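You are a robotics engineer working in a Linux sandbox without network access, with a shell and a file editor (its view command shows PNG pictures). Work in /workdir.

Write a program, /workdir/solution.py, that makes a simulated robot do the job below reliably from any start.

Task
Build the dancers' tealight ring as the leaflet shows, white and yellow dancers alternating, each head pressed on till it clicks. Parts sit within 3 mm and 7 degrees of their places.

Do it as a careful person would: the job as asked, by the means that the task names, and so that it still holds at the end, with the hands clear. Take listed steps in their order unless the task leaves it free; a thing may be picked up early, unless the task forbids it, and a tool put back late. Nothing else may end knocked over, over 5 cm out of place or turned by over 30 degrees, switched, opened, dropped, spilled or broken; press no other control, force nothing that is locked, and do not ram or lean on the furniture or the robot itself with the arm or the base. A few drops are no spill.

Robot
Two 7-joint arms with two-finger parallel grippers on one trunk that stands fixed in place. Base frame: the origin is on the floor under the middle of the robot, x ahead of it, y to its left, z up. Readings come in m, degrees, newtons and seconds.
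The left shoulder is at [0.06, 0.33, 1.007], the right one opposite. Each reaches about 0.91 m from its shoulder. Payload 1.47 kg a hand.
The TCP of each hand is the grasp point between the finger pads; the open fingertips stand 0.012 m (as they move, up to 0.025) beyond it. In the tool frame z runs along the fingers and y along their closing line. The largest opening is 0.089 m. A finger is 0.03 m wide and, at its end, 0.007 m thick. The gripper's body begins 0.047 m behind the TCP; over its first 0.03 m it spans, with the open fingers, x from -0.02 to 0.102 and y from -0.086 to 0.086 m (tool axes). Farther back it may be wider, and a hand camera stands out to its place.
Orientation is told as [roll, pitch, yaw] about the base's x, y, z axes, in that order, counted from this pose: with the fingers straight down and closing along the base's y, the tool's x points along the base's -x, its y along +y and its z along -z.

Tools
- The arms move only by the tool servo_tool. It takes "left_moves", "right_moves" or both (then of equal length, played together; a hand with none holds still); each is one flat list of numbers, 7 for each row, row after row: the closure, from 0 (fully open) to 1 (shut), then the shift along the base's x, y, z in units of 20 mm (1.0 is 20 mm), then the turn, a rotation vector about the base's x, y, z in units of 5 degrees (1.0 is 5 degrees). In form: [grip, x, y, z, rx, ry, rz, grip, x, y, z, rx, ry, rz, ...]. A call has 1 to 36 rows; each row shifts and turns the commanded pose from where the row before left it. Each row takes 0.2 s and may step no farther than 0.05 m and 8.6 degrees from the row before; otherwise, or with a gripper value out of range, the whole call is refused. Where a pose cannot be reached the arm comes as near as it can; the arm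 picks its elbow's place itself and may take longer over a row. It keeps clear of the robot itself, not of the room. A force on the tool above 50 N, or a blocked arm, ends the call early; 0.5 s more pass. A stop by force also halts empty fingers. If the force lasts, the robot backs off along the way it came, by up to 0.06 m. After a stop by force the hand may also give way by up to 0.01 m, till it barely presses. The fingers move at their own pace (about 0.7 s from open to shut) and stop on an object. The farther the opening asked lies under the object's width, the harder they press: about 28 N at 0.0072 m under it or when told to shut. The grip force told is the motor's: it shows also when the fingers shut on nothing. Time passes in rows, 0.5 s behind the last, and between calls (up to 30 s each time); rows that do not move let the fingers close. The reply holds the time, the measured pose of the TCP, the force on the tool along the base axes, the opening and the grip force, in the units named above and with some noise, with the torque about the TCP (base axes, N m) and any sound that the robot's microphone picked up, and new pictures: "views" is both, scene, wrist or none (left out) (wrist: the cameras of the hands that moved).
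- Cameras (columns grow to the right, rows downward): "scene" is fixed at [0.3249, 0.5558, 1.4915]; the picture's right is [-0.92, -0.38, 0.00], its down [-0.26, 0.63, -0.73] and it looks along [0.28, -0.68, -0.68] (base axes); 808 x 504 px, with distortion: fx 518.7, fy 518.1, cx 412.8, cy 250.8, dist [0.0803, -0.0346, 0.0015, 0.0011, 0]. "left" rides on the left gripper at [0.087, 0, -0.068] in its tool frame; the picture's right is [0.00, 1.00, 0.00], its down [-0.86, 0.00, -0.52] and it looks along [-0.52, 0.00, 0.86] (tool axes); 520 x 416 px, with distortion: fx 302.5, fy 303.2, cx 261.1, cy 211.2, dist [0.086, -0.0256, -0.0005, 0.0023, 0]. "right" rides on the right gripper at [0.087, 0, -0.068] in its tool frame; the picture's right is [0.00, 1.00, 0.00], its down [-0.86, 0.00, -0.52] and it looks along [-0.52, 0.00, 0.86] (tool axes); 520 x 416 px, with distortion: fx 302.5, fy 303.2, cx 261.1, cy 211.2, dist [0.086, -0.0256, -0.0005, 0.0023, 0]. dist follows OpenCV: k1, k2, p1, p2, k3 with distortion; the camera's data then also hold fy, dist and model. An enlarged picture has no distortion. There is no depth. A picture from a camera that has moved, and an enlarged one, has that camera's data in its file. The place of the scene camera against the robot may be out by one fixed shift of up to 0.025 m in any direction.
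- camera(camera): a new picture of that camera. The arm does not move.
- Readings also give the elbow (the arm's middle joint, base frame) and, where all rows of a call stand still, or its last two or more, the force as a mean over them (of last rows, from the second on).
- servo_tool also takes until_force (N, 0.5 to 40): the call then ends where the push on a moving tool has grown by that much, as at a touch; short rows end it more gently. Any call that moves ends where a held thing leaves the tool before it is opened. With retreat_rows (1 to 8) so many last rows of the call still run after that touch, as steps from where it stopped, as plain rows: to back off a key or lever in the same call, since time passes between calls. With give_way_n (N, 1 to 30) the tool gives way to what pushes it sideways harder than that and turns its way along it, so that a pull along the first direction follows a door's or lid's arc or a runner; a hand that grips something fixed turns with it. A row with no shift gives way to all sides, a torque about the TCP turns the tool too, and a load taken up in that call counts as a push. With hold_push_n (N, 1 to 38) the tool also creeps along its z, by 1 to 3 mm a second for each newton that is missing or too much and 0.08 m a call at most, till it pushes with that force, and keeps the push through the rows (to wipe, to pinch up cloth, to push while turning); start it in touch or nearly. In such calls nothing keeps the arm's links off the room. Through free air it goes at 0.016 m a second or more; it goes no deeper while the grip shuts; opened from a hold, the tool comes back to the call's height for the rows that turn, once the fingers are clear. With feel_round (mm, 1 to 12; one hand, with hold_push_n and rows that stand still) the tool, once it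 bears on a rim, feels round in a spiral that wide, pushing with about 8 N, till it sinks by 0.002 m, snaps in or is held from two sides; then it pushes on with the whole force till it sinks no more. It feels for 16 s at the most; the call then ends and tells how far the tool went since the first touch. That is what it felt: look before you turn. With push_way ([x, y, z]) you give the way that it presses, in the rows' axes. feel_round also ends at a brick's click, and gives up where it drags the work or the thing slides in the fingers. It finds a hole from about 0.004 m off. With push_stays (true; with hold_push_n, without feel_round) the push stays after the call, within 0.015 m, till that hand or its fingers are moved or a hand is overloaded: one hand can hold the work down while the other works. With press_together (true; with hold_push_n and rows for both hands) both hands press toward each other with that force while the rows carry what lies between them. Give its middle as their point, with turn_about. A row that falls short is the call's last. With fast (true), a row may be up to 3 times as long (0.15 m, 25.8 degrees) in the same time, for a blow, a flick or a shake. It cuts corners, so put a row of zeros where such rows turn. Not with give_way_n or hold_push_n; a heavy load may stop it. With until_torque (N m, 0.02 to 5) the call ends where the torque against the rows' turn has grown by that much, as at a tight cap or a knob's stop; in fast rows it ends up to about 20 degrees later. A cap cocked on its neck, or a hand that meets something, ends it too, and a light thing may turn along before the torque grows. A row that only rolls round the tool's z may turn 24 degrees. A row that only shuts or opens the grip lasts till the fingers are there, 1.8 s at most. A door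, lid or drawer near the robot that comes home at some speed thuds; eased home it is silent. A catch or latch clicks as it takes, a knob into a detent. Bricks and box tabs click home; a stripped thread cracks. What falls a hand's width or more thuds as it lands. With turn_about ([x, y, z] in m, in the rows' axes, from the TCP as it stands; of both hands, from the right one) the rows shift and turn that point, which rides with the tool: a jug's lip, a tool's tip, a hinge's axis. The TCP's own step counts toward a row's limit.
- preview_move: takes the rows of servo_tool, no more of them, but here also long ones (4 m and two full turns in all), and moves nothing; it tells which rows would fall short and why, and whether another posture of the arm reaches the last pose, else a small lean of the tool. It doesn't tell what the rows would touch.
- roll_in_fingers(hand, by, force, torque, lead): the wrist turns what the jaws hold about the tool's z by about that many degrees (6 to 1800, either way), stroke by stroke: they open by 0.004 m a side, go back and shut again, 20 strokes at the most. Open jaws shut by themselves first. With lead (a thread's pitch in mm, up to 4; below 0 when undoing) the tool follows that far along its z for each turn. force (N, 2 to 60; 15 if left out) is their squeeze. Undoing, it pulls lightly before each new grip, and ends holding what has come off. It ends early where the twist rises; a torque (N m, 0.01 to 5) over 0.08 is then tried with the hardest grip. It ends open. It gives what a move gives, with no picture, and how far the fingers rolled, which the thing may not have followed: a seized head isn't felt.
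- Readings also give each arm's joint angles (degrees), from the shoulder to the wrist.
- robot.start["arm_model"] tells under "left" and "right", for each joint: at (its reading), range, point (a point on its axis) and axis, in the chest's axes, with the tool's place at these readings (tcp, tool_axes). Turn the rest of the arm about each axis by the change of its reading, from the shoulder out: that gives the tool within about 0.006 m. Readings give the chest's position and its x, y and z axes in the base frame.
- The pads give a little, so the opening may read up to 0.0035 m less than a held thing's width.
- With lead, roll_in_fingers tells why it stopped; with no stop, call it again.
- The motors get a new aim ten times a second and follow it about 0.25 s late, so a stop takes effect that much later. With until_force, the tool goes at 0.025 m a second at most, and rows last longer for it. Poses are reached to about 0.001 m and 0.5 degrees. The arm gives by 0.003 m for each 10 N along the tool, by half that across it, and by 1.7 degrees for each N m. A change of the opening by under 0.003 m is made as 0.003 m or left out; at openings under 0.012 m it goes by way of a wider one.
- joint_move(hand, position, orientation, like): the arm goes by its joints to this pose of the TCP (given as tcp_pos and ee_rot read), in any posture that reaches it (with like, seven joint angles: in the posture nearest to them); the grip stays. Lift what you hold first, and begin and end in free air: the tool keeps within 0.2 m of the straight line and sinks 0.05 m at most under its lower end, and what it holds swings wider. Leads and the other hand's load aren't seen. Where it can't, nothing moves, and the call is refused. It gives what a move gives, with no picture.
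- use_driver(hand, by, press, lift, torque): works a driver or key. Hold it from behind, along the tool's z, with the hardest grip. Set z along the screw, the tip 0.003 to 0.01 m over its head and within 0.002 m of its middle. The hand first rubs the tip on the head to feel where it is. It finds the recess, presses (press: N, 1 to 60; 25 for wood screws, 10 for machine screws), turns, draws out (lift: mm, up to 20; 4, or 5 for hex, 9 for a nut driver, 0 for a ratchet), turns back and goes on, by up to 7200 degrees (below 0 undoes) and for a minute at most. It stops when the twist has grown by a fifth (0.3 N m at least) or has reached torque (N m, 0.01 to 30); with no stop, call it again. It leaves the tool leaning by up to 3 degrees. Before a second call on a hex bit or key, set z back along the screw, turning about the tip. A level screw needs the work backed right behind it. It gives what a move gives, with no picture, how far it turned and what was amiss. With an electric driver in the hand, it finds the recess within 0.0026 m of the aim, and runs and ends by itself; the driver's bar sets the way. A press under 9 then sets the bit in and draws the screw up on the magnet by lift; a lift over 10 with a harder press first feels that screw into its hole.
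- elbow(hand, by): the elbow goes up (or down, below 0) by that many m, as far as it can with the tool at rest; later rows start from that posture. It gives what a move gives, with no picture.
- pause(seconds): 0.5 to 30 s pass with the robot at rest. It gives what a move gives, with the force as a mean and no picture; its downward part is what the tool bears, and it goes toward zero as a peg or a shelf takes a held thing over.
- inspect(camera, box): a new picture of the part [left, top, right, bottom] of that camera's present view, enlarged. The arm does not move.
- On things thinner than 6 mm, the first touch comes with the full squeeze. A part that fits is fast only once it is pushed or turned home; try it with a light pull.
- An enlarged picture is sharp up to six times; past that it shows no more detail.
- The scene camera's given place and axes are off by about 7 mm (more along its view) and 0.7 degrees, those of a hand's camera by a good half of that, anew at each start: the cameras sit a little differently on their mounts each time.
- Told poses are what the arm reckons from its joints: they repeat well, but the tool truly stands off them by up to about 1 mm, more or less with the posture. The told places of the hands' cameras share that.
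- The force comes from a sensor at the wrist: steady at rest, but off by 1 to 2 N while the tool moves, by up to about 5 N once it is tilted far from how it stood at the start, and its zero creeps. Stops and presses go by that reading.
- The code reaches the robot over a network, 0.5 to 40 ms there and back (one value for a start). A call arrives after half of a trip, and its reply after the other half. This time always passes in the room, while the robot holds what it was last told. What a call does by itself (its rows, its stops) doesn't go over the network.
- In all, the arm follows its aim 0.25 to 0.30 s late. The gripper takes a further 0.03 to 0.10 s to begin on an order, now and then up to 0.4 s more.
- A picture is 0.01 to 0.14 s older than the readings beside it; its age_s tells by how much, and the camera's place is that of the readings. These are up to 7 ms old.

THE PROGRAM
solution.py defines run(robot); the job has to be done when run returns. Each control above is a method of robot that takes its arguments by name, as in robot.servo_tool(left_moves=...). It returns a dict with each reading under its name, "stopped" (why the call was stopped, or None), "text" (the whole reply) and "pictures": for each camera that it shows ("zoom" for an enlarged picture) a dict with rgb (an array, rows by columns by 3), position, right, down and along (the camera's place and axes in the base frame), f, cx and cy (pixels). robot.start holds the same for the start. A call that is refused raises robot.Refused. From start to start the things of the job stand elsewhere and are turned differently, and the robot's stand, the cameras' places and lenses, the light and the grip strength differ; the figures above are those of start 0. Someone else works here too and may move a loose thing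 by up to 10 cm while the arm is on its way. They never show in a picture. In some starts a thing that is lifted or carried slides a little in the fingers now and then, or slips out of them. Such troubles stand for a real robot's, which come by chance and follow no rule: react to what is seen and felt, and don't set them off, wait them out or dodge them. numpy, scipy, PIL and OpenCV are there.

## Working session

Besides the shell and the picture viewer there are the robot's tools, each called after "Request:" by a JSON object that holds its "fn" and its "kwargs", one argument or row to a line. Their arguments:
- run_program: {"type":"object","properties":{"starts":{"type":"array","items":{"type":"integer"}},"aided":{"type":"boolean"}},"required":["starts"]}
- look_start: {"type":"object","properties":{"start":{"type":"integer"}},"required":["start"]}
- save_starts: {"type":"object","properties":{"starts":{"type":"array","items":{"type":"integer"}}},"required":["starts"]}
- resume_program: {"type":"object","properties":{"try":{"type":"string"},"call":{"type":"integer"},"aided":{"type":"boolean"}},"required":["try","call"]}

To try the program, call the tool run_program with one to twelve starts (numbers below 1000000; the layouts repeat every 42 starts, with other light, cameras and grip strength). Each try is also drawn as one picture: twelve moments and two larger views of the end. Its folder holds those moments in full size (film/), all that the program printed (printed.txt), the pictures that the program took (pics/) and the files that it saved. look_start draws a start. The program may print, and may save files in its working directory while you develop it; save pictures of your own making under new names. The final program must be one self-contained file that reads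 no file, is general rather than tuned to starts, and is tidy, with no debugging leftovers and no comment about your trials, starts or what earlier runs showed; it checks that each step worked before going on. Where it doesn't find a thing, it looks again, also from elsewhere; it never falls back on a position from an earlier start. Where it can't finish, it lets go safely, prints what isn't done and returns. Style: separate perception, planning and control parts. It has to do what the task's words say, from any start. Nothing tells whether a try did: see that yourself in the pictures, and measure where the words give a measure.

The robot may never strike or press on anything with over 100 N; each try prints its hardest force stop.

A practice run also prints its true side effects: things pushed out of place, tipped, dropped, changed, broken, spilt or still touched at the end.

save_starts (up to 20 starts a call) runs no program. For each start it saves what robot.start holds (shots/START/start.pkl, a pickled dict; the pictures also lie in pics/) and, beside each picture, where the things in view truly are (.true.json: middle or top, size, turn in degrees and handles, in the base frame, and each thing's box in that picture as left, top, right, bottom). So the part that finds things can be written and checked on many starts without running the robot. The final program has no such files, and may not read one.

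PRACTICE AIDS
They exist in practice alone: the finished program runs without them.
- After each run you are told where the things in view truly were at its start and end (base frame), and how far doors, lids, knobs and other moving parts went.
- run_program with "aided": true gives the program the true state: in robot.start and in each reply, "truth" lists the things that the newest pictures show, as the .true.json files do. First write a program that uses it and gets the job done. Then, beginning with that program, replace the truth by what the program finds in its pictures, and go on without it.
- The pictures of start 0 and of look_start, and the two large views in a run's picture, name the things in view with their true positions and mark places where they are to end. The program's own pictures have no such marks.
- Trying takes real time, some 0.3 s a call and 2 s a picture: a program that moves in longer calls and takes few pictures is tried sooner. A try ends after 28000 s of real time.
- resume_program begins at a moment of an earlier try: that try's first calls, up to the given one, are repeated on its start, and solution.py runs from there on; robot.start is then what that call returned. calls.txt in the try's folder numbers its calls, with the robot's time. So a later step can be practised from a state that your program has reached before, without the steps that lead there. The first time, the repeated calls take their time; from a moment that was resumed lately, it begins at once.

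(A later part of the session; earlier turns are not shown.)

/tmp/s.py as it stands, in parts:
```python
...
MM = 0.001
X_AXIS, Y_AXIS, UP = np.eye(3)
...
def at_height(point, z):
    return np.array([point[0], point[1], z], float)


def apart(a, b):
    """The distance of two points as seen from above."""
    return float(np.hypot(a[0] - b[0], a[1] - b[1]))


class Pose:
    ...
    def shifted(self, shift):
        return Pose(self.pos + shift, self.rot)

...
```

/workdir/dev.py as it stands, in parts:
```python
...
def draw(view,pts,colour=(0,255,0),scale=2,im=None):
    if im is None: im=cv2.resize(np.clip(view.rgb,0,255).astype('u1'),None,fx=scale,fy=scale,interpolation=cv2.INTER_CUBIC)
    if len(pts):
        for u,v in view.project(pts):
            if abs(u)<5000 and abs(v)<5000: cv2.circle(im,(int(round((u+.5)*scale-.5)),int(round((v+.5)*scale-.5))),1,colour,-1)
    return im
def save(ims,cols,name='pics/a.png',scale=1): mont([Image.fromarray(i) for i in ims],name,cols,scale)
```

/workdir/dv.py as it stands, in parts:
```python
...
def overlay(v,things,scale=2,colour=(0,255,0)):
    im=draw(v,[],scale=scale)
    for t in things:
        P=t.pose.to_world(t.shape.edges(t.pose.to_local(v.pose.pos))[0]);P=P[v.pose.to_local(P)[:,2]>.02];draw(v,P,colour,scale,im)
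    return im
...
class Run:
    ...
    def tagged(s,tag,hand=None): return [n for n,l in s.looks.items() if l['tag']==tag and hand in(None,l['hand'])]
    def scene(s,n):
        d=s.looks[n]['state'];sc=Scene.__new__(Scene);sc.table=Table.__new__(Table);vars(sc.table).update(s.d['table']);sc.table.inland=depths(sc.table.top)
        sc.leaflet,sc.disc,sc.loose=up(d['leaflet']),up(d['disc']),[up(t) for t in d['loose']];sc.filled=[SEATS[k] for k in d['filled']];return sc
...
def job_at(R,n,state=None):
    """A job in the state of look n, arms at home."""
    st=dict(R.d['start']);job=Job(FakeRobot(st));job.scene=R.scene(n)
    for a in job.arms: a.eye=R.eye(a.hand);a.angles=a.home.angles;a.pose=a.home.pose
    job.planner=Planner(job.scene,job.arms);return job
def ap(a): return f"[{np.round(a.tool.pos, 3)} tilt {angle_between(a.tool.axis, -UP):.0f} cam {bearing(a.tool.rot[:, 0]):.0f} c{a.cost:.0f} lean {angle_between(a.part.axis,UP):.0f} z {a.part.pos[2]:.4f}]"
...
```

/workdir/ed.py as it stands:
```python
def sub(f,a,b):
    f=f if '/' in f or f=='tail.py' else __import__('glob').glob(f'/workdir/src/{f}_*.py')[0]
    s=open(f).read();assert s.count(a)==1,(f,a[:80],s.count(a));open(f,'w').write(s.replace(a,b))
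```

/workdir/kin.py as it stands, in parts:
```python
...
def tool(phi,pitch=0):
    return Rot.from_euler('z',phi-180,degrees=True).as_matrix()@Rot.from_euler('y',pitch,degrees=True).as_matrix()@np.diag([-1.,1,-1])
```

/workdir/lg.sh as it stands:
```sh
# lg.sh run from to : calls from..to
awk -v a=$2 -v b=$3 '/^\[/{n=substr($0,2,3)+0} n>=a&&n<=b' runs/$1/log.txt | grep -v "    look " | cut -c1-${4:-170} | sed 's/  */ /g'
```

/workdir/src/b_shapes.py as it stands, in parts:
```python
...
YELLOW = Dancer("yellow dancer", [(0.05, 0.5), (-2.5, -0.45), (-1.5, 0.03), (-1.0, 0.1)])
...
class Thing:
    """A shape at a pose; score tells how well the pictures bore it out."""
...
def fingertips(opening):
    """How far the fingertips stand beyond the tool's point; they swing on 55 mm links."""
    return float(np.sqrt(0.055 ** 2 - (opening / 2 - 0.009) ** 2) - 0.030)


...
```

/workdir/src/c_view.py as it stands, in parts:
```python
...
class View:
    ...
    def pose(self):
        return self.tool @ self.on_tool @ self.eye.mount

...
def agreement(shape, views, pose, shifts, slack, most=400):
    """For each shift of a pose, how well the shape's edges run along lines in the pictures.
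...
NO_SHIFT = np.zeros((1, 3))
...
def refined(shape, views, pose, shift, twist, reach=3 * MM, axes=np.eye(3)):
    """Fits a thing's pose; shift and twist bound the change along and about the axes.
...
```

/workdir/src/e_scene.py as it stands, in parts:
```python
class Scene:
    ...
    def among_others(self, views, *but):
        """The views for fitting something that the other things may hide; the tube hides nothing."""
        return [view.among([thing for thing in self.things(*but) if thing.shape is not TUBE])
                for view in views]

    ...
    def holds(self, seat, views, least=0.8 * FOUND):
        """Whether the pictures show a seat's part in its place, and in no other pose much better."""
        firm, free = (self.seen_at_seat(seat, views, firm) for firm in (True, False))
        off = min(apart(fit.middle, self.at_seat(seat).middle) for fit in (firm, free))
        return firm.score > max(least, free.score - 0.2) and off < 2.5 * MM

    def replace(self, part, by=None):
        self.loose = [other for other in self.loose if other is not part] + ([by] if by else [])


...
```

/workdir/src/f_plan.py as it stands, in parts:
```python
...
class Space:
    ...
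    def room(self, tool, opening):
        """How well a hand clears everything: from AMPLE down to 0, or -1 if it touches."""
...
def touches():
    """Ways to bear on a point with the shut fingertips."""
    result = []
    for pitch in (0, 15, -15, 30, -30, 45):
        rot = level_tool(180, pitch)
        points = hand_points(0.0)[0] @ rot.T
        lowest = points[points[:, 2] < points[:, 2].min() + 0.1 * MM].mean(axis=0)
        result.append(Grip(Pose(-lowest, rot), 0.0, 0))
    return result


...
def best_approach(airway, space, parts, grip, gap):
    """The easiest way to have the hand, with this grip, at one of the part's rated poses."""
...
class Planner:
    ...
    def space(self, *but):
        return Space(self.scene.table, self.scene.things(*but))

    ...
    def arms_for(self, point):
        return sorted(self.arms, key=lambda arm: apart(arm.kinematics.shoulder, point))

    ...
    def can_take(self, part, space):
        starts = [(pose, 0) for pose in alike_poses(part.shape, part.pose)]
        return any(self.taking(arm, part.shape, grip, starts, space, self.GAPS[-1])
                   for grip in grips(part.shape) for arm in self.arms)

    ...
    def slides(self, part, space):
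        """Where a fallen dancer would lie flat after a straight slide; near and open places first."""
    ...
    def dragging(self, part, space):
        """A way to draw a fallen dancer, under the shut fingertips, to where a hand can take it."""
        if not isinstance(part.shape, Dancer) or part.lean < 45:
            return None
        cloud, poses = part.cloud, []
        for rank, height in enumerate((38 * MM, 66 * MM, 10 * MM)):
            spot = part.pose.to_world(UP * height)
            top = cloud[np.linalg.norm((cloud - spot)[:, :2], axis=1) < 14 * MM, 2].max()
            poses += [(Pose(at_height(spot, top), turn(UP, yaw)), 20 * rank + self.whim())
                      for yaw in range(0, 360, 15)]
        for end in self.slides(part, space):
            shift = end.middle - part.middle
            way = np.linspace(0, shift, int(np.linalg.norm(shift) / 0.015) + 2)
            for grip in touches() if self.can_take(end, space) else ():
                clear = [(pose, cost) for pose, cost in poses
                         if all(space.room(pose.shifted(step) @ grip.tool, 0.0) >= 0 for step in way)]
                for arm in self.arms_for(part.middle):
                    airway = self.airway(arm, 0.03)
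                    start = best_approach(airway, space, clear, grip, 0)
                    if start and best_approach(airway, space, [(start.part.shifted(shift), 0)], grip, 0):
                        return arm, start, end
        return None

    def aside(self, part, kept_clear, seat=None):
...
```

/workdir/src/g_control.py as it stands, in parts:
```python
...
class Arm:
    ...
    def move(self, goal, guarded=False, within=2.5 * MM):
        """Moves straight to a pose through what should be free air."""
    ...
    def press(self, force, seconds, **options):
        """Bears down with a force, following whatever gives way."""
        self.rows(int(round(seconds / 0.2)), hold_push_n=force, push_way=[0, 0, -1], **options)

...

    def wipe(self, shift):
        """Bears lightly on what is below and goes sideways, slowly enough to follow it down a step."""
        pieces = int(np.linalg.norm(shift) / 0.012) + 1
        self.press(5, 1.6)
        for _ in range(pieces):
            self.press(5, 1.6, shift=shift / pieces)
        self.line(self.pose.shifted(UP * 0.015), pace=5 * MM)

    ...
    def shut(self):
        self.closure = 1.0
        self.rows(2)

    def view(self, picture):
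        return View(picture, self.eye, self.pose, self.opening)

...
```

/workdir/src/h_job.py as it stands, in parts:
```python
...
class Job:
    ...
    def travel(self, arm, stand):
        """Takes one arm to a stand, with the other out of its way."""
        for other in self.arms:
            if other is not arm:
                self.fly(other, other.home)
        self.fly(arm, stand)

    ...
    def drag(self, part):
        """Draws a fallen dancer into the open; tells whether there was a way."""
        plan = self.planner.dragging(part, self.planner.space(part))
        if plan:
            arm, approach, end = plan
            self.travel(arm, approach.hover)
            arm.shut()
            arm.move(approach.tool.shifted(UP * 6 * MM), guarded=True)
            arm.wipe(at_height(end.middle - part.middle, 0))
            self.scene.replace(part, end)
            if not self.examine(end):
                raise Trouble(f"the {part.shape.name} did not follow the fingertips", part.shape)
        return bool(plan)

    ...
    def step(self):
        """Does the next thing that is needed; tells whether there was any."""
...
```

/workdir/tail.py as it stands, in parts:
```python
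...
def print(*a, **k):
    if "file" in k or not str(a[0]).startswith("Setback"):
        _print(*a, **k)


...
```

```bash
cd /workdir && cat > t_a.py <<'E'
from restock import *
R=Run('027_start101')
ims=[]
for n in (549,551,613,615,650):
    v=R.view(n);sc=R.scene(n);p=[t for t in sc.loose if t.shape is YELLOW]
    p=min(p,key=lambda t:apart(t.middle,v.tool.pos))
    views=sc.among_others([v],p)
    seen=refined(p.shape,views,p.pose,(2*MM,2*MM,.2*MM),(.2,.2,.7))
    print(n,agreement(p.shape,views,seen.pose,NO_SHIFT,.5*MM)[0],seen.score,agreement(p.shape,[v],seen.pose,NO_SHIFT,.5*MM)[0],(seen.pose.pos-p.pose.pos)*1e3)
    ims.append(overlay(v,[seen],1))
for n in R.tagged('take_stock'):
    if 723<n<731: ims.append(draw(R.view(n),[],scale=1))
ims=[cv2.resize(np.asarray(i),(520,416)) for i in ims]
while len(ims)%3: ims.append(ims[0]*0)
Image.fromarray(np.vstack([np.hstack(ims[i:i+3]) for i in range(0,len(ims),3)])).save('pics/a.png')
E
python t_a.py; grep -n "^FOUND\|^SURE\|FOUND, SURE" src/*.py
```

```text
549 0.5738801446222134 0.5738801446222134 0.5738801446222134 [-0.0015  0.5943 -0.0226]
551 0.22176768511851533 0.22176768511851533 0.22176768511851533 [-0.0363  0.4647 -0.0182]
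613 0.5836667712159305 0.5836667712159305 0.5836667712159305 [-0.2457  0.6227 -0.0252]
615 0.2272921488790376 0.2272921488790376 0.2272921488790376 [-0.411   0.5873 -0.0008]
650 0.190938597370943 0.190938597370943 0.190938597370943 [0.0311 0.2645 0.0009]
src/d_survey.py:6:FOUND, SURE = 0.35, 0.5
```

View /workdir/pics/a.png

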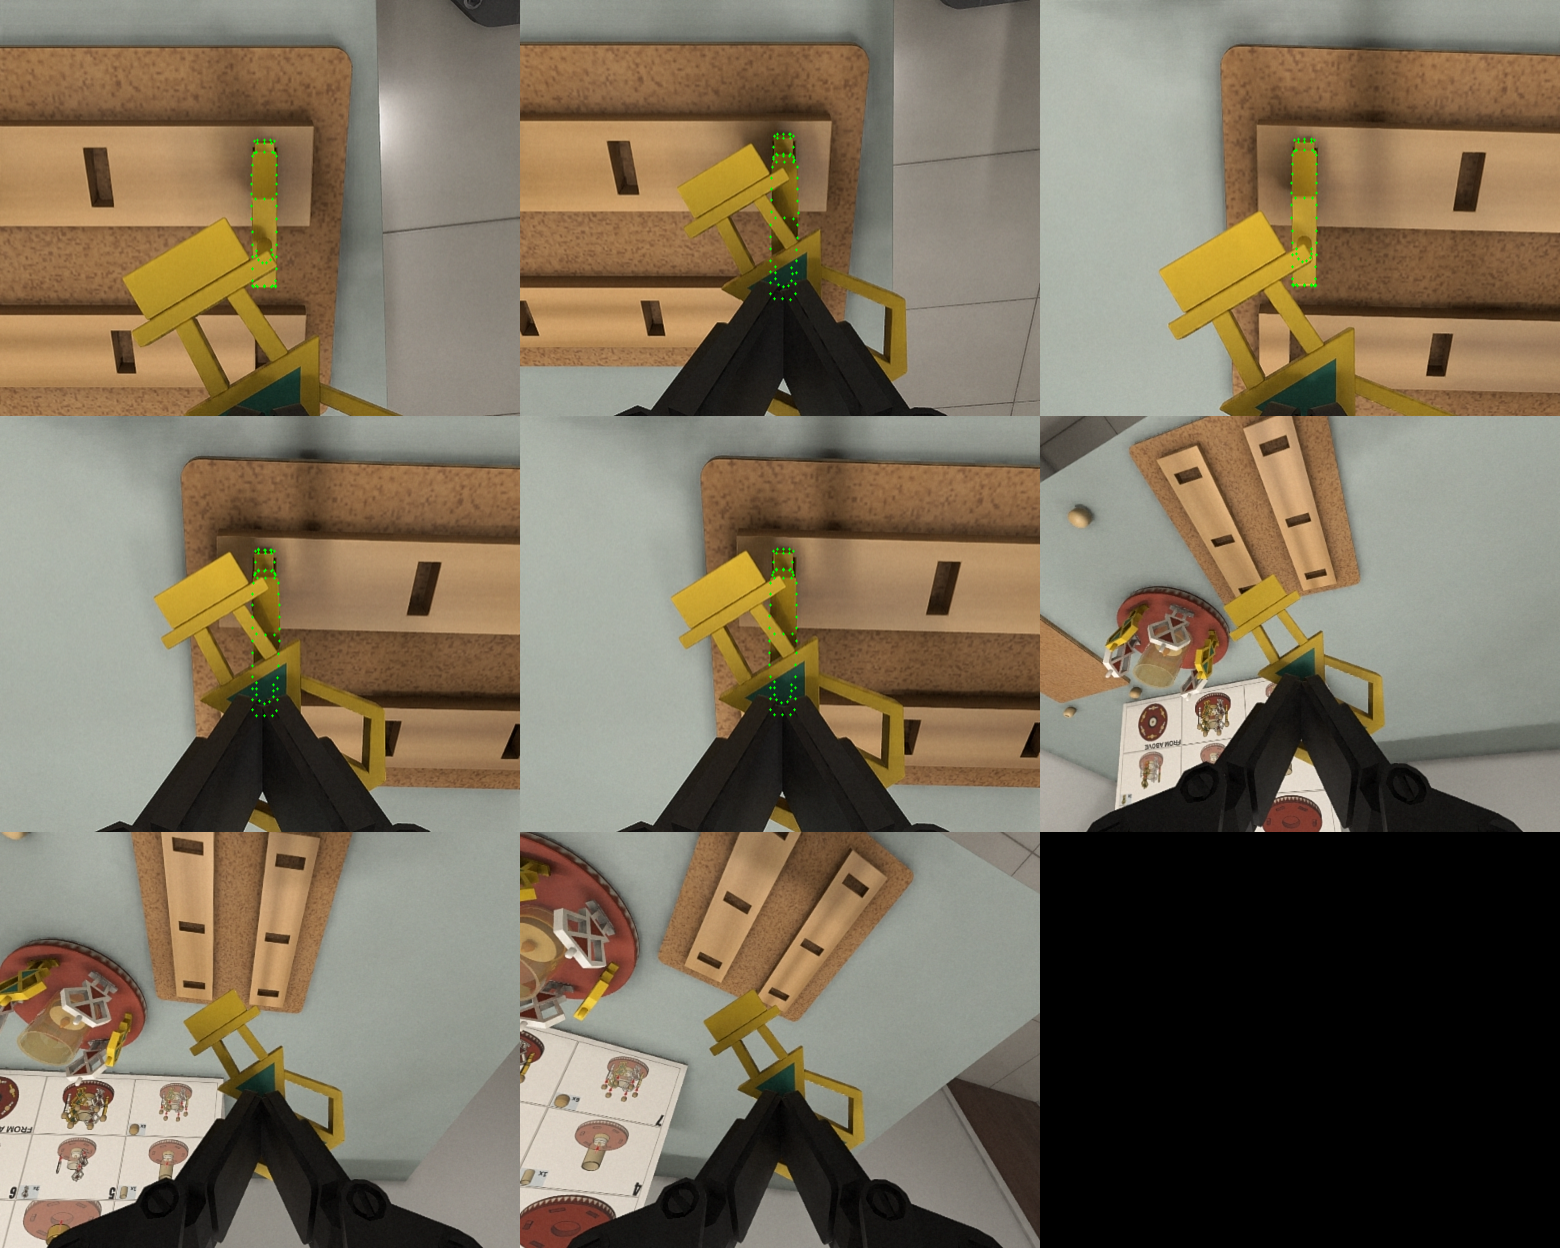

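```bash
cd /workdir && bash lg.sh 027_start101 445 467 200 | grep -v "\. joint\|seen_at_seat\|holds\|^ head" | head -30;  bash lg.sh 027_start101 501 516 200 | grep -v "\. joint\|seen_at_seat\|holds\|^ head" | head -30; bash lg.sh 027_start101 302 317 200 | grep -v "\. joint\|seen_at_seat\|holds\|^ head" | head -30; grep -ac "dragging [lr]" runs/02[2-7]*/log.txt | grep -v ":0"
```

```text
[445 743.4] studied yellow dancer [0.5272 0.1685 0.7648] lean 81.8 yaw -34.2 sc 0.77 | err [ 0.2 0.5 -0.2] tilt 82 yaw 146.0 (0.8s)
[445 743.4] transfer None (0.0s)
[445 743.4] dragging left [[0.512 0.148 0.802] tilt 45 cam 45 c79] by [-0.06 -0.104 -0.021] (0.1s)
[448 752.5] . servo l 2r g1.00 d[0. 0. 0.] -> [0.5113 0.1474 0.8878] F [ 0.2 -0.2 -0.2] w 0.0 
[449 756.4] . servo l 5r g1.00 d[ 0.3 0.5 -100.1] {'until_force': 8} -> [0.5117 0.1484 0.8085] F [ 0.3 -0.4 -0.3] w 0.0 
[450 758.6] . servo l 8r g1.00 d[0. 0. 0.] {'hold_push_n': 5} -> [0.512 0.1483 0.7954] F [-2.4 1.2 6.5] w 0.0 
[451 760.7] . servo l 8r g1.00 d[-5.5 -9.4 0. ] {'hold_push_n': 5} -> [0.5076 0.1392 0.7944] F [1.4 1. 3.9] w 0.0 
[452 762.9] . servo l 8r g1.00 d[-5.5 -9.4 0. ] {'hold_push_n': 5} -> [0.5007 0.1286 0.7933] F [0. 0.2 3.9] w 0.0 
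[453 765.0] . servo l 8r g1.00 d[-5.5 -9.4 0. ] {'hold_push_n': 5} -> [0.4949 0.1196 0.7856] F [ 0.5 -0.5 0. ] w 0.0 
[454 767.2] . servo l 8r g1.00 d[-5.5 -9.4 0. ] {'hold_push_n': 5} -> [0.4899 0.1098 0.7755] F [1. 1.1 3.6] w 0.0 
[455 769.4] . servo l 8r g1.00 d[-5.5 -9.4 0. ] {'hold_push_n': 5} -> [0.4854 0.1018 0.7755] F [1.4 2.5 4.8] w 0.0 
[456 771.5] . servo l 8r g1.00 d[-5.5 -9.4 0. ] {'hold_push_n': 5} -> [0.4799 0.0931 0.7754] F [1. 3.7 6.9] w 0.0 
[457 773.7] . servo l 8r g1.00 d[-5.5 -9.4 0. ] {'hold_push_n': 5} -> [0.4737 0.081 0.7754] F [1.3 1.2 4.5] w 0.0 
[458 775.8] . servo l 8r g1.00 d[-5.5 -9.4 0. ] {'hold_push_n': 5} -> [0.4673 0.0709 0.7693] F [ 0.3 -0.3 -0.4] w 0.0 
[459 778.0] . servo l 8r g1.00 d[-5.5 -9.4 0. ] {'hold_push_n': 5} -> [0.4635 0.0648 0.7673] F [2.1 3.4 6.8] w 0.0 
[460 780.1] . servo l 8r g1.00 d[-5.5 -9.4 0. ] {'hold_push_n': 5} -> [0.4575 0.0532 0.7674] F [1.3 2.2 4.3] w 0.0 
[461 782.3] . servo l 8r g1.00 d[-5.5 -9.4 0. ] {'hold_push_n': 5} -> [0.4519 0.045 0.7676] F [0.6 3.8 7.5] w 0.0 
[462 783.8] . servo l 5r g1.00 d[ 0. 0. 18.8] -> [0.4503 0.042 0.7799] F [ 0.4 -0.3 -0.2] w 0.0 
[462 783.8] two_lookouts left (0.1s)
[463 785.7] . servo l 6r g1.00 d[ 0. 0. 129.] -> [0.4501 0.0424 0.888 ] F [ 0.6 -0.2 -0.2] w 0.0 
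[467 791.2] studied yellow dancer [0.4673 0.0592 0.7835] lean 0.3 yaw 0.3 sc 0.02 | err [-69.7 19.2 -7.5] tilt 0 yaw 38.0 (1.6s)
[467 791.2] !!!! TROUBLE the yellow dancer did not follow the fingertips @ fill/unblock/drag
[467 791.2] ==== STEP filled 6 real 991
[501 870.5] studied yellow dancer [0.5164 0.1386 0.7644] lean 92.4 yaw 143.5 sc 0.81 | err [ 0.4 -0.4 0.4] tilt 92 yaw 143.0 (0.8s)
[501 870.5] transfer None (0.0s)
[501 870.5] dragging left [[0.502 0.12 0.795] tilt 30 cam 30 c70] by [ 0. 0.05 -0.002] (0.1s)
[503 878.0] . servo l 2r g1.00 d[0. 0. 0.] -> [0.5014 0.1195 0.8881] F [ 0.2 -0.1 -0.3] w 0.0 
[504 882.2] . servo l 5r g1.00 d[ 0.2 0.1 -109.3] {'until_force': 8} -> [0.502 0.1198 0.8007] F [ 0.2 -0.2 -0.2] w 0.0 
[505 884.4] . servo l 8r g1.00 d[0. 0. 0.] {'hold_push_n': 5} -> [0.5017 0.1196 0.7949] F [-1.3 1.1 4.5] w 0.0 
[506 886.5] . servo l 8r g1.00 d[ 0. 10. 0.] {'hold_push_n': 5} -> [0.5016 0.1273 0.7942] F [-1.1 -1.7 5.6] w 0.0 
[507 888.7] . servo l 8r g1.00 d[ 0. 10. 0.] {'hold_push_n': 5} -> [0.5022 0.136 0.7941] F [ 0. -3.1 4.9] w 0.0 
[508 890.9] . servo l 8r g1.00 d[ 0. 10. 0.] {'hold_push_n': 5} -> [0.5014 0.1484 0.7914] F [ 0.2 -1.3 1.9] w 0.0 
[509 893.0] . servo l 8r g1.00 d[ 0. 10. 0.] {'hold_push_n': 5} -> [0.5015 0.1548 0.79 ] F [-1.3 -3.3 6.3] w 0.0 
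[510 895.2] . servo l 8r g1.00 d[ 0. 10. 0.] {'hold_push_n': 5} -> [0.5017 0.1655 0.7901] F [ 0.2 -2.5 3.7] w 0.0 
[511 896.8] . servo l 5r g1.00 d[ 0. 0. 18.8] -> [0.5015 0.168 0.8026] F [ 0.4 -0.1 -0.4] w 0.0 
[511 896.8] two_lookouts left (0.0s)
[512 898.4] . servo l 5r g1.00 d[ 0. 0. 106.8] -> [0.5009 0.1676 0.888 ] F [ 0.3 -0.3 -0.4] w 0.0 
[516 903.4] studied yellow dancer [0.5453 0.1631 0.8173] lean 95.2 yaw -45.4 sc 0.10 | err [ 4.3 19.1 26.3] tilt 0 yaw -96.0 (1.6s)
[516 903.4] !!!! TROUBLE the yellow dancer did not follow the fingertips @ fill/unblock/drag
[516 903.4] ==== STEP filled 6 real 1118
[302 480.2] studied white dancer [0.5099 0.0851 0.749 ] lean 85.9 yaw 83.2 sc 0.79 | err [-0.1 -0.9 0. ] tilt 86 yaw -97.0 (0.6s)
[302 480.2] transfer None (0.0s)
[302 480.2] dragging left [[0.485 0.092 0.784] tilt 15 cam 120 c60] by [-0.059 0.01 -0.005] (0.4s)
[304 485.6] . servo l 2r g1.00 d[0. 0. 0.] -> [0.4846 0.0927 0.8882] F [ 0.6 -0.4 -0.2] w 0.0 
[305 490.3] . servo l 5r g1.00 d[ 0.4 -0.8 -123.2] {'until_force': 8} -> [0.4852 0.0922 0.7894] F [ 0.3 -0.4 -0.1] w 0.0 
[306 492.4] . servo l 8r g1.00 d[0. 0. 0.] {'hold_push_n': 5} -> [0.4852 0.0909 0.7804] F [-1.3 0. 5.5] w 0.0 
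[307 494.6] . servo l 8r g1.00 d[-11.8 2.1 0. ] {'hold_push_n': 5} -> [0.4761 0.0928 0.7807] F [ 4.3 -1.3 5.8] w 0.0 
[308 496.8] . servo l 8r g1.00 d[-11.8 2.1 0. ] {'hold_push_n': 5} -> [0.4608 0.0967 0.7766] F [ 0.5 -0.5 0. ] w 0.0 
[309 498.9] . servo l 8r g1.00 d[-11.8 2.1 0. ] {'hold_push_n': 5} -> [0.4508 0.0979 0.7716] F [ 3. -0.9 4.5] w 0.0 
[310 501.1] . servo l 8r g1.00 d[-11.8 2.1 0. ] {'hold_push_n': 5} -> [0.4386 0.0997 0.7712] F [ 3.3 -1.1 4.9] w 0.0 
[311 503.2] . servo l 8r g1.00 d[-11.8 2.1 0. ] {'hold_push_n': 5} -> [0.4271 0.1023 0.771 ] F [ 3.4 -1.4 5.2] w 0.0 
[312 504.8] . servo l 5r g1.00 d[ 0. 0. 18.8] -> [0.4248 0.104 0.7834] F [ 0.5 -0.3 -0.1] w 0.0 
[312 504.8] two_lookouts left (0.1s)
[313 506.6] . servo l 6r g1.00 d[ 0. 0. 125.] -> [0.4246 0.1039 0.8882] F [ 0.4 -0.4 -0.1] w 0.0 
[317 513.5] studied white dancer [0.4265 0.1134 0.821 ] lean 117.5 yaw -19.2 sc 0.17 | err [ 20.5 -49.6 30. ] tilt 0 yaw -95.0 (1.7s)
[317 513.5] !!!! TROUBLE the white dancer did not follow the fingertips @ fill/unblock/drag
[317 513.5] ==== STEP filled 5 real 677
runs/024_start88/log.txt:3
runs/026_start23/log.txt:1
runs/027_start101/log.txt:4
runs/027_start103/log.txt:5
runs/027_start129/log.txt:1
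```

```bash
cd /workdir && for r in 027_start103 027_start129 026_start23 024_start88; do echo "== $r"; grep -a "dragging [lr]\|hold_push_n': 5}\|studied.*dancer\|!!!!" runs/$r/log.txt | awk '/dragging/{on=1; print prev} on{print} /studied/{if(on&&seen)on=0; seen=on; prev=$0} /servo/{seen=on}' | sed "s/  */ /g; s/\. servo . 8r g1.00//; s/{'hold_push_n': 5} ->//; s/ w 0.0//; s/\] tilt.*yaw.*//" | cut -c1-150; done
```

```text
== 027_start103
[571 915.2] studied yellow dancer [0.6617 0.0954 0.744 ] lean 90.0 yaw 63.6 sc 0.83 | err [-0.3 -0.6 0. 
[571 915.2] dragging left [[0.657 0.098 0.772] tilt 0 cam -0 c35] by [ 0.03 -0.005 -0. ] (0.1s)
[576 926.0] studied yellow dancer [0.6283 0.0628 0.7922] lean 4.4 yaw 153.3 sc 0.61 | err [ 0.3 -1.2 0.2
[581 939.3] studied yellow dancer [0.6619 0.0956 0.7442] lean 90.0 yaw 63.6 sc 0.86 | err [-0.1 -0.4 0.2
[581 939.3] studied yellow dancer [0.6619 0.0956 0.7442] lean 90.0 yaw 63.6 sc 0.86 | err [-0.1 -0.4 0.2
[581 939.3] dragging left [[0.682 0.086 0.772] tilt 0 cam -60 c25] by [ 0.03 0. -0. ] (0.1s)
[585 948.2] studied yellow dancer [0.6277 0.0643 0.7917] lean 4.7 yaw 152.7 sc 0.73 | err [-0.3 0.3 -0.3
[608 983.3] studied yellow dancer [0.6622 0.0956 0.7439] lean 90.1 yaw 63.5 sc 0.82 | err [ 0.2 -0.4 -0.1
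[608 983.3] studied yellow dancer [0.6622 0.0956 0.7439] lean 90.1 yaw 63.5 sc 0.82 | err [ 0.2 -0.4 -0.1
[608 983.3] dragging left [[0.657 0.098 0.772] tilt 0 cam -15 c44] by [ 0.028 -0.01 0. ] (0.1s)
[612 991.5] studied yellow dancer [0.6691 0.1938 0.792 ] lean 0.3 yaw 94.3 sc 0.67 | err [ 0.1 -0.2 1. 
[635 1027.8] studied yellow dancer [0.6618 0.0952 0.7439] lean 90.1 yaw 63.5 sc 0.82 | err [-0.2 -0.8 -0.1
[635 1027.8] studied yellow dancer [0.6618 0.0952 0.7439] lean 90.1 yaw 63.5 sc 0.82 | err [-0.2 -0.8 -0.1
[635 1027.8] dragging left [[0.682 0.085 0.772] tilt 0 cam -120 c43] by [0.03 0. 0. ] (0.1s)
[659 1056.8] studied yellow dancer [0.6619 0.0957 0.7439] lean 90.2 yaw 63.5 sc 0.85 | err [-0.1 -0.3 -0.1
[659 1056.8] studied yellow dancer [0.6619 0.0957 0.7439] lean 90.2 yaw 63.5 sc 0.85 | err [-0.1 -0.3 -0.1
[659 1056.8] dragging left [[0.682 0.086 0.772] tilt 0 cam -90 c74] by [ 0.039 -0.007 0. ] (0.1s)
[664 1071.8]  d[0. 0. 0.]  [0.6831 0.0854 0.7722] F [-0.7 -0.1 4.3] 
[665 1074.0]  d[ 9.8 -1.7 0. ]  [0.6922 0.0833 0.7721] F [-2. 0.1 3.9] 
[666 1076.1]  d[ 9.8 -1.7 0. ]  [0.7021 0.0818 0.7723] F [-2.6 0.7 5.8] 
[667 1078.2]  d[ 9.8 -1.7 0. ]  [0.712 0.0803 0.7722] F [-1.8 0.1 3.4] 
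[668 1080.4]  d[ 9.8 -1.7 0. ]  [0.7215 0.0789 0.7723] F [-2.3 0.4 5.2] 
[674 1090.3] studied yellow dancer [0.7008 0.0888 0.7441] lean 90.0 yaw 63.6 sc 0.86 | err [-0.2 -0.2 0.1
== 027_start129
[487 749.9] studied yellow dancer [0.5998 0.1089 0.755 ] lean 83.8 yaw -68.0 sc 0.82 | err [-0.2 -1.1 -0. 
[487 749.9] dragging left [[0.605 0.111 0.791] tilt 0 cam 45 c17] by [ 0.01 0.028 -0.011] (0.2s)
[491 759.5]  d[0. 0. 0.]  [0.6059 0.1091 0.7913] F [-0.9 -1. 5.1] 
[492 761.7]  d[3.4 9.4 0. ]  [0.6083 0.12 0.7858] F [ 0.6 -1.4 2.5] 
[493 763.9]  d[3.4 9.4 0. ]  [0.6113 0.1281 0.7837] F [-0.2 -1.9 3.2] 
[494 766.0]  d[3.4 9.4 0. ]  [0.6148 0.1394 0.7741] F [ 0.2 -0.5 0.2] 
[500 773.2] studied yellow dancer [0.6059 0.1302 0.7445] lean 90.0 yaw -76.9 sc 0.84 | err [-0.1 -0.8 0.5
== 026_start23
[275 397.1] studied yellow dancer [0.52 0.2486 0.7566] lean 80.7 yaw 25.1 sc 0.58 (7.8s)
[275 397.1] dragging left [[0.518 0.254 0.79 ] tilt 0 cam 90 c3] by [ 0.089 -0.016 -0.013] (0.1s)
[279 415.9]  d[0. 0. 0.]  [0.5179 0.2537 0.7837] F [-3.2 -0.2 6.8] 
[280 418.1]  d[11.1 -2. 0. ]  [0.5279 0.2519 0.7844] F [-4.2 0.2 6.1] 
[281 420.4]  d[11.1 -2. 0. ]  [0.5402 0.2506 0.7798] F [ 0. -0.8 -0.3] 
[282 422.6]  d[11.1 -2. 0. ]  [0.5515 0.2487 0.772 ] F [-2.7 -0.5 5.7] 
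[283 424.8]  d[11.1 -2. 0. ]  [0.5637 0.2468 0.7722] F [-2.5 -0.9 5.2] 
[284 426.9]  d[11.1 -2. 0. ]  [0.5741 0.2453 0.7723] F [-2.5 -1.2 5. ] 
[285 429.1]  d[11.1 -2. 0. ]  [0.5854 0.2438 0.7723] F [-2.1 -0.7 4.3] 
[286 431.3]  d[11.1 -2. 0. ]  [0.5965 0.2422 0.772 ] F [-2.8 -0.8 4.8] 
[287 433.5]  d[11.1 -2. 0. ]  [0.6079 0.2403 0.7724] F [-2.4 -0.7 4.6] 
[293 441.6] studied yellow dancer [0.6004 0.2375 0.7442] lean 89.8 yaw 28.2 sc 0.83 (4.1s)
== 024_start88
[238 402.3] studied white dancer [0.6812 0.0798 0.7538] lean 85.0 yaw 19.3 sc 0.81 | err [-0.8 0.8 0.8
[238 402.3] dragging left [[0.679 0.085 0.788] tilt 0 cam 60 c2] by [ 0.03 0. -0.01] (0.1s)
[250 432.4] studied white dancer [0.7177 0.088 0.7914] lean 13.2 yaw 58.3 sc 0.08 | err [30.7 9. 39.4
[254 441.3] studied white dancer [0.5712 0.2426 0.792 ] lean 0.2 yaw 80.6 sc 0.69 | err [0.2 0.6 1. 
[293 528.9] studied white dancer [0.6868 0.0799 0.752 ] lean 85.7 yaw 23.1 sc 0.80 | err [-0.2 0.9 0. 
[293 528.9] dragging left [[0.684 0.085 0.785] tilt 0 cam -165 c8] by [ 0.019 -0.007 -0.008] (0.1s)
[304 557.9] studied white dancer [0.6935 0.0779 0.7446] lean 90.2 yaw 28.2 sc 0.83 | err [0.5 0.9 0.6
[304 557.9] studied white dancer [0.6935 0.0779 0.7446] lean 90.2 yaw 28.2 sc 0.83 | err [0.5 0.9 0.6
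[304 557.9] dragging left [[0.691 0.083 0.773] tilt 0 cam 105 c27] by [ 0.02 -0.003 -0.001] (0.1s)
[315 585.8] studied white dancer [0.7103 0.0742 0.744 ] lean 90.0 yaw 28.1 sc 0.81 | err [ 0.3 1.2 -0. 
```

```bash
cd /workdir && cat ed.py && cat > e2.py <<'E'
from ed import sub
sub('g','''    def wipe(self, shift):
        """Bears lightly on what is below and goes sideways, slowly enough to follow it down a step."""
        pieces = int(np.linalg.norm(shift) / 0.012) + 1
        self.press(5, 1.6)
        for _ in range(pieces):
            self.press(5, 1.6, shift=shift / pieces)
''','''    def wipe(self, shift, space):
        """Bears lightly on a thing and goes sideways, slowly enough to follow it down a step.

        It ends early where the fingertips have come down on what else the space holds.
        """
        pieces = int(np.linalg.norm(shift) / 0.012) + 1
        self.press(5, 1.6)
        for _ in range(pieces):
            self.press(5, 1.6, shift=shift / pieces)
            if space.room(self.pose.shifted(-UP * MM), 0.0) < 0:
                break
''')
sub('h','''        plan = self.planner.dragging(part, self.planner.space(part))
        if plan:
            arm, approach, end = plan
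            self.travel(arm, approach.hover)
            arm.shut()
            arm.move(approach.tool.shifted(UP * 6 * MM), guarded=True)
            arm.wipe(at_height(end.middle - part.middle, 0))
            self.scene.replace(part, end)
''','''        space = self.planner.space(part)
        plan = self.planner.dragging(part, space)
        if plan:
            arm, approach, end = plan
            self.travel(arm, approach.hover)
            arm.shut()
            arm.move(approach.tool.shifted(UP * 6 * MM), guarded=True)
            arm.wipe(at_height(end.middle - part.middle, 0), space)
            short = at_height(arm.pose.pos - approach.tool.pos + part.middle - end.middle, 0)
            end = Thing(end.shape, end.pose.shifted(short))
            self.scene.replace(part, end)
''')
sub('f','''        for end in self.slides(part, space):
            shift = end.middle - part.middle
            way = np.linspace(0, shift, int(np.linalg.norm(shift) / 0.015) + 2)
            for grip in touches() if self.can_take(end, space) else ():
                clear = [(pose, cost) for pose, cost in poses
                         if all(space.room(pose.shifted(step) @ grip.tool, 0.0) >= 0 for step in way)]
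                for arm in self.arms_for(part.middle):
                    airway = self.airway(arm, 0.03)
                    start = best_approach(airway, space, clear, grip, 0)
                    if start and best_approach(airway, space, [(start.part.shifted(shift), 0)], grip, 0):
                        return arm, start, end
        return None
''','''        ends = [end for end in self.slides(part, space) if self.can_take(end, space)]
        for grip, end in itertools.product(touches(), ends):
            shift = end.middle - part.middle
            way = np.linspace(0, shift, int(np.linalg.norm(shift) / 0.015) + 2)
            clear = [(pose, cost) for pose, cost in poses
                     if all(space.room(pose.shifted(step) @ grip.tool, 0.0) >= 0 for step in way)]
            for arm in self.arms_for(part.middle):
                airway = self.airway(arm, 0.03)
                start = best_approach(airway, space, clear, grip, 0)
                if start and best_approach(airway, space, [(start.part.shifted(shift), 0)], grip, 0):
                    return arm, start, end
        return None
''')
sub('f','''    """Ways to bear on a point with the shut fingertips."""''','''    """Ways to bear on a point with the shut fingertips; a slanting hand may catch in a gap, so it comes last."""''')
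E
python e2.py; cat > t_b.py <<'E'
from restock import *
for name,n in (('027_start101',247),('027_start101',302),('027_start101',445),('027_start101',501),('027_start103',571),('027_start103',659),('027_start129',487)):
    R=Run(name);m=min(k for k in R.d['states'] if k>=n-4 ); n2=max(k for k in R.looks if k<=n)
    job=job_at(R,n2);sc=job.scene
    part=max((p for p in sc.loose if isinstance(p.shape,Dancer) and p.lean>45),key=lambda p:p.score)
    t=time.time();r=job.planner.dragging(part,job.planner.space(part))
    print(name,n,np.round(part.middle,3),r and (r[0].hand,ap(r[1]),np.round(r[2].middle-part.middle,3)),round(time.time()-t,1))
E
python t_b.py
```

```text
def sub(f,a,b):
    f=f if '/' in f or f=='tail.py' else __import__('glob').glob(f'/workdir/src/{f}_*.py')[0]
    s=open(f).read();assert s.count(a)==1,(f,a[:80],s.count(a));open(f,'w').write(s.replace(a,b))
027_start101 247 [0.55  0.138 0.756] ('left', '[[0.531 0.15  0.793] tilt 0 cam -45 c36 lean 0 z 0.7690]', array([-0.104, -0.06 , -0.012])) 0.5
027_start101 302 [0.51  0.086 0.749] ('left', '[[0.487 0.088 0.782] tilt 0 cam -45 c20 lean 0 z 0.7572]', array([-0.061, -0.035, -0.005])) 0.4
027_start101 445 [0.527 0.168 0.765] ('left', '[[0.511 0.147 0.802] tilt 45 cam 45 c79 lean 0 z 0.7754]', array([-0.06 , -0.104, -0.021])) 1.5
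027_start101 501 [0.516 0.139 0.764] ('left', '[[0.503 0.121 0.792] tilt 0 cam 180 c62 lean 0 z 0.7677]', array([-0.064, -0.077, -0.02 ])) 0.3
027_start103 571 [0.662 0.096 0.744] None 0.2
027_start103 659 [0.662 0.095 0.744] ('left', '[[0.657 0.098 0.772] tilt 0 cam -15 c30 lean 0 z 0.7479]', array([0.03, 0.  , 0.  ])) 0.2
027_start129 487 [0.6   0.109 0.755] ('left', '[[0.605 0.111 0.791] tilt 0 cam 45 c17 lean 0 z 0.7666]', array([ 0.01 ,  0.028, -0.011])) 0.8
```

```bash
cd /workdir && bash lg.sh 027_start134 140 175 220 | grep -v "seen_at_seat\|holds\|^ head" | head -50; bash lg.sh 027_start131 64 180 170 | grep -v "seen_at_seat\|holds\|^ head\|\. joint\|\. servo" | head -60
```

```text
[141 203.3] . joint l -> [0.4438 0.3425 1.0231] F [ 0.1 -0.6 0.1] w 0.0484 
[142 203.3] list_loose 
 tube [ 0.7629 -0.461 0.7629] lean 91.1 yaw 146.1 sc 0.83
 white dancer [0.4546 0.4334 0.7913] lean 0.4 yaw 94.7 sc 0.58
 yellow dancer [0.4619 0.3437 0.7917] lean 0.2 yaw 94.9 sc 0.55
 yellow dancer [0.5244 0.4392 0.7913] lean 0.3 yaw 94.9 sc 0.55
 white dancer [0.5317 0.3494 0.7917] lean 0.1 yaw 94.8 sc 0.53
 white dancer [0.5942 0.4449 0.7912] lean 0.2 yaw 94.9 sc 0.53
 yellow dancer [0.6016 0.3551 0.7915] lean 0.2 yaw 94.7 sc 0.52
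[142 203.3] sought_fallen [] (0.0s)
[142 203.3] sought_fallen [] (0.0s)
[142 203.3] two_lookouts left (0.0s)
[143 229.6] . joint l -> [0.5089 0.4867 0.9157] F [ 0.1 -0.4 0.2] w 0.0484 
[145 232.1] . joint l -> [0.4633 0.4741 0.9159] F [ 0.2 -0.5 0.1] w 0.0484 
[146 232.1] studied tube [0.491 0.4509 0.766 ] lean 88.4 yaw 1.4 sc 0.31 | err [-271. 909.9 -0. ] tilt 90 yaw -86.0 (1.2s)
[146 232.1] two_lookouts left (0.0s)
[147 235.9] . joint l -> [0.4981 0.4765 0.9238] F [ 0. -0.5 0.2] w 0.0484 
[149 237.9] . joint l -> [0.5208 0.424 0.9234] F [ 0.1 -0.3 0.1] w 0.0484 
[150 237.9] studied tube [0.4928 0.435 0.7851] lean 91.1 yaw -172.7 sc 0.27 | err [-269.2 894. 19.1] tilt 90 yaw -86.0 (1.3s)
[150 237.9] two_lookouts left (0.0s)
[151 241.2] . joint l -> [0.5544 0.3236 0.9095] F [ 0.2 -0.5 0.1] w 0.0484 
[153 246.4] . joint l -> [0.5483 0.3803 0.9095] F [ 0.2 -0.5 -0.1] w 0.0484 
[154 246.4] studied tube [0.5752 0.3514 0.7743] lean 94.3 yaw 155.7 sc 0.27 | err [-186.8 810.4 8.3] tilt 90 yaw -86.0 (1.4s)
[154 246.4] ==== STEP filled 2 real 324
[154 246.4] two_lookouts right (0.2s)
[155 252.2] . joint l -> [0.2692 0.4995 1.1296] F [ 0.1 -0.7 0.1] w 0.0484 
[156 256.2] . joint r -> [ 0.7001 -0.3959 0.9543] F [ 0.4 0.2 -0.2] w 0.0645 
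[158 258.9] . joint r -> [ 0.7467 -0.3766 0.9559] F [0.8 0.8 0.1] w 0.0645 
[159 258.9] studied tube [ 0.763 -0.4591 0.7662] lean 90.0 yaw 93.5 sc 0.87 | err [ 1. -0.1 0.2] tilt 90 yaw -86.0 (0.9s)
[159 258.9] transfer None (0.1s)
[159 258.9] transfer right grip [ 0. 0. 68.] pitch 0 open 0.073 [[ 0.638 -0.372 0.808] tilt 0 cam -0 c0] [[0.536 0.111 0.826] tilt 0 cam 50 c2] (0.0s)
[159 258.9] transfer right grip [ 0. 0. 68.] pitch 0 open 0.073 [[ 0.64 -0.312 0.808] tilt 0 cam -0 c0] [[0.536 0.111 0.826] tilt 0 cam 50 c2] (0.0s)
[159 258.9] transfer left grip [ 0. 0. 68.] pitch 0 open 0.073 [[0.576 0.578 0.808] tilt 0 cam 30 c0] [[0.536 0.111 0.826] tilt 0 cam -25 c0] (0.0s)
[159 258.9] transfer left grip [ 0. 0. 68.] pitch 0 open 0.073 [[0.502 0.574 0.808] tilt 0 cam 30 c0] [[0.536 0.111 0.826] tilt 0 cam -25 c0] (0.0s)
[159 258.9] transfer left grip [ 0. 0. 68.] pitch 0 open 0.073 [[ 0.408 -0.002 0.808] tilt 0 cam -45 c0] [[0.536 0.111 0.826] tilt 0 cam -25 c0] (0.0s)
[159 258.9] transfer left grip [ 0. 0. 68.] pitch 0 open 0.073 [[ 0.59 -0.082 0.816] tilt 0 cam -45 c2] [[0.536 0.111 0.826] tilt 0 cam -25 c0] (0.1s)
[159 258.9] transfer None (0.1s)
[159 258.9] transfer None (0.1s)
[159 258.9] transfer right grip [-8. 0. 69.] pitch -30 open 0.073 [[ 0.607 -0.37 0.774] tilt 61 cam 24 c48] [[ 0.642 -0.365 0.809] tilt 30 cam 60 c20] (0.2s)
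[159 258.9] transfer right grip [28. 11. 38.] pitch 0 open 0.086 [[ 0.762 -0.441 0.79 ] tilt 30 cam 94 c21] [[ 0.638 -0.361 0.794] tilt 30 cam -90 c21] (0.2s)
[160 262.1] . servo r 2r g0.03 d[0. 0. 0.] -> [ 0.7468 -0.3765 0.956 ] F [ 0.9 0.4 -0.1] w 0.0863 
[161 263.1] . joint r -> [ 0.7428 -0.4375 0.9115] F [ 0.9 0.5 -0.7] w 0.0863 
[162 263.1] confirmed tube [ 0.7626 -0.4587 0.7661] lean 90.0 yaw 93.6 sc 0.00 | err [0.6 0.3 0.1] tilt 90 yaw -86.0 (0.0s)
[163 264.8] . servo r 5r g0.03 d[ 23.4 -3.6 -110.5] -> [ 0.7619 -0.44 0.8224] F [ 0.6 0.1 -1. ] w 0.0863 
[164 264.8] confirmed tube [ 0.7629 -0.4589 0.766 ] lean 90.0 yaw 93.6 sc 0.00 | err [0.9 0.1 0. ] tilt 90 yaw -86.0 (0.0s)
[165 265.8] . servo r 2r g0.03 d[ -0.2 -1.2 -14.7] -> [ 0.7617 -0.4414 0.8157] F [ 1.1 0.3 -0.9] w 0.0863 
[166 267.5] . servo r 3r g0.03 d[ 0.1 1.2 -38.9] {'until_force': 8} -> [ 0.7615 -0.4402 0.7892] F [ 1. 0.3 -0.4] w 0.0863 
[167 269.2] . servo r 2r g1.00 d[0. 0. 0.] -> [ 0.7615 -0.4401 0.7893] F [ 0.7 0.1 -0.2] w 0.0749 
[168 270.7] . servo r 5r g1.00 d[ 0. 0. 18.8] -> [ 0.7614 -0.4401 0.8045] F [ 0.8 0.5 -0.9] w 0.0749 
[169 272.4] . servo r 6r g1.00 d[-23.7 3.7 127.6] -> [ 0.7413 -0.4367 0.9108] F [ 0.6 0.3 -1.1] w 0.0749 
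[ 64 102.5] DEV DROP holder at 0.0 [ 0.3526 -0.1643 0.8841]
[ 65 103.6] !!!! TROUBLE DEV dropped holder @ fill/_insert2
[ 65 103.6] ==== STEP filled 0 real 149
[ 80 120.8] find_disc disc [0.4864 0.0488 0.749 ] lean 0.0 yaw 47.8 sc 0.82 | err [-2.6 -0.2 0. ] tilt 0 yaw -102.0 ; leaflet [0.6993 0.0628 0.8699] lean 0.0 yaw -10.0 
[ 80 120.8] two_lookouts left (0.1s)
[ 84 127.4] follow_disc disc [0.4883 0.0492 0.749 ] lean 0.0 yaw 47.8 sc 0.92 | err [-0.7 0.2 0. ] tilt 0 yaw -102.0 (0.1s)
[ 90 140.0] list_loose 
 tealight [ 0.3412 -0.3069 0.7633] lean 0.8 yaw 0.3 sc 0.88
 tube [ 0.4263 -0.399 0.7786] lean 0.8 yaw -0.5 sc 0.86
 white dancer [0.4379 0.3424 0.7914] lean 0.0 yaw 77.4 sc 0.57
 white dancer [0.4865 0.2392 0.7914] lean 0.3 yaw 77.4 sc 0.57
 yellow dancer [0.4183 0.2545 0.7914] lean 0.1 yaw 77.5 sc 0.57
 yellow dancer [0.5061 0.3271 0.7912] lean 0.4 yaw 77.4 sc 0.55
 yellow dancer [0.5548 0.2239 0.7912] lean 0.5 yaw 77.3 sc 0.55
 white dancer [0.5744 0.3118 0.7912] lean 0.1 yaw 77.5 sc 0.50
 holder [0.5667 0.1535 0.8031] lean 90.5 yaw 62.7 sc 0.37
[ 90 140.0] sought_fallen [] (0.0s)
[ 90 140.0] sought_fallen [] (0.0s)
[ 90 140.0] two_lookouts left (0.0s)
[ 94 157.9] studied holder [0.5564 0.2228 0.7632] lean 85.4 yaw 61.7 sc 0.34 | err [202.4 389.8 11.2] tilt 0 yaw 36.0 (1.2s)
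[ 94 157.9] two_lookouts left (0.0s)
[ 98 166.4] studied holder [0.4117 0.2533 0.7619] lean 87.6 yaw 66.9 sc 0.52 | err [ 57.7 420.3 9.9] tilt 0 yaw 36.0 (1.2s)
[ 98 166.4] two_lookouts left (0.1s)
[102 173.4] studied holder [0.5615 0.2218 0.7693] lean 86.7 yaw 68.0 sc 0.43 | err [207.5 388.8 17.3] tilt 0 yaw 36.0 (1.1s)
[102 173.4] ==== STEP filled 0 real 234
[102 173.4] two_lookouts right (0.1s)
[107 181.8] studied holder [0.4168 0.2497 0.7809] lean 89.9 yaw -29.5 sc 0.44 | err [ 62.8 416.7 28.9] tilt 0 yaw 36.0 (1.1s)
[107 181.8] two_lookouts left (0.0s)
[112 190.4] studied holder [0.5679 0.1527 0.8031] lean 89.4 yaw 63.8 sc 0.00 | err [213.9 319.7 51.1] tilt 0 yaw 36.0 (0.3s)
[112 190.4] !!!! TROUBLE no loose holder is in sight @ fill/choose
[112 190.4] ==== STEP filled 0 real 250
[127 212.8] find_disc disc [0.4864 0.0492 0.749 ] lean 0.0 yaw 47.9 sc 0.81 | err [-2.6 0.2 0. ] tilt 0 yaw -102.0 ; leaflet [0.6993 0.0628 0.8699] lean 0.0 yaw -10.0 
[127 212.8] two_lookouts left (0.0s)
[131 217.6] follow_disc disc [0.4887 0.0492 0.749 ] lean 0.0 yaw 47.8 sc 0.93 | err [-0.3 0.2 0. ] tilt 0 yaw -102.0 (0.1s)
[137 230.9] list_loose 
 tealight [ 0.341 -0.3075 0.7626] lean 0.5 yaw 0.2 sc 0.87
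 tube [ 0.4261 -0.3995 0.7779] lean 0.9 yaw 0.0 sc 0.86
 white dancer [0.4381 0.3424 0.7911] lean 0.2 yaw 77.4 sc 0.58
 yellow dancer [0.5063 0.3271 0.7909] lean 0.3 yaw 77.6 sc 0.56
 yellow dancer [0.4184 0.2545 0.7914] lean 0.2 yaw 77.5 sc 0.55
 white dancer [0.4866 0.2392 0.7912] lean 0.3 yaw 77.4 sc 0.55
 yellow dancer [0.555 0.2239 0.7909] lean 0.4 yaw 77.4 sc 0.54
 white dancer [0.5747 0.3118 0.7908] lean 0.1 yaw 77.5 sc 0.52
[137 230.9] sought_fallen [] (0.0s)
[137 230.9] sought_fallen [] (0.0s)
[137 230.9] two_lookouts left (0.0s)
[141 249.2] studied holder [0.557 0.2234 0.7646] lean 85.9 yaw 55.8 sc 0.37 | err [203. 390.4 12.6] tilt 0 yaw 36.0 (1.2s)
[141 249.2] two_lookouts left (0.0s)
[144 252.4] studied holder [0.5558 0.2235 0.7649] lean 89.7 yaw 74.1 sc 0.40 | err [201.8 390.5 12.9] tilt 0 yaw 36.0 (1.2s)
[144 252.4] ==== STEP filled 0 real 328
[144 252.4] !!!! TROUBLE no loose holder is in sight @ fill/choose
[144 252.4] ==== STEP filled 0 real 328
[159 273.1] find_disc disc [0.4864 0.0488 0.749 ] lean 0.0 yaw 47.8 sc 0.81 | err [-2.6 -0.2 0. ] tilt 0 yaw -102.0 ; leaflet [0.6993 0.0628 0.8699] lean 0.0 yaw -10.0 
[159 273.1] two_lookouts left (0.1s)
[163 278.2] follow_disc disc [0.4883 0.0491 0.749 ] lean 0.0 yaw 47.9 sc 0.93 | err [-0.7 0.1 0. ] tilt 0 yaw -102.0 (0.1s)
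[169 291.6] list_loose 
 tealight [ 0.3408 -0.3071 0.7635] lean 1.0 yaw 0.1 sc 0.88
 tube [ 0.4258 -0.3995 0.7771] lean 1.0 yaw 0.4 sc 0.86
 white dancer [0.4382 0.3425 0.7911] lean 0.3 yaw 77.4 sc 0.57
 white dancer [0.4868 0.2393 0.7909] lean 0.3 yaw 77.4 sc 0.57
```

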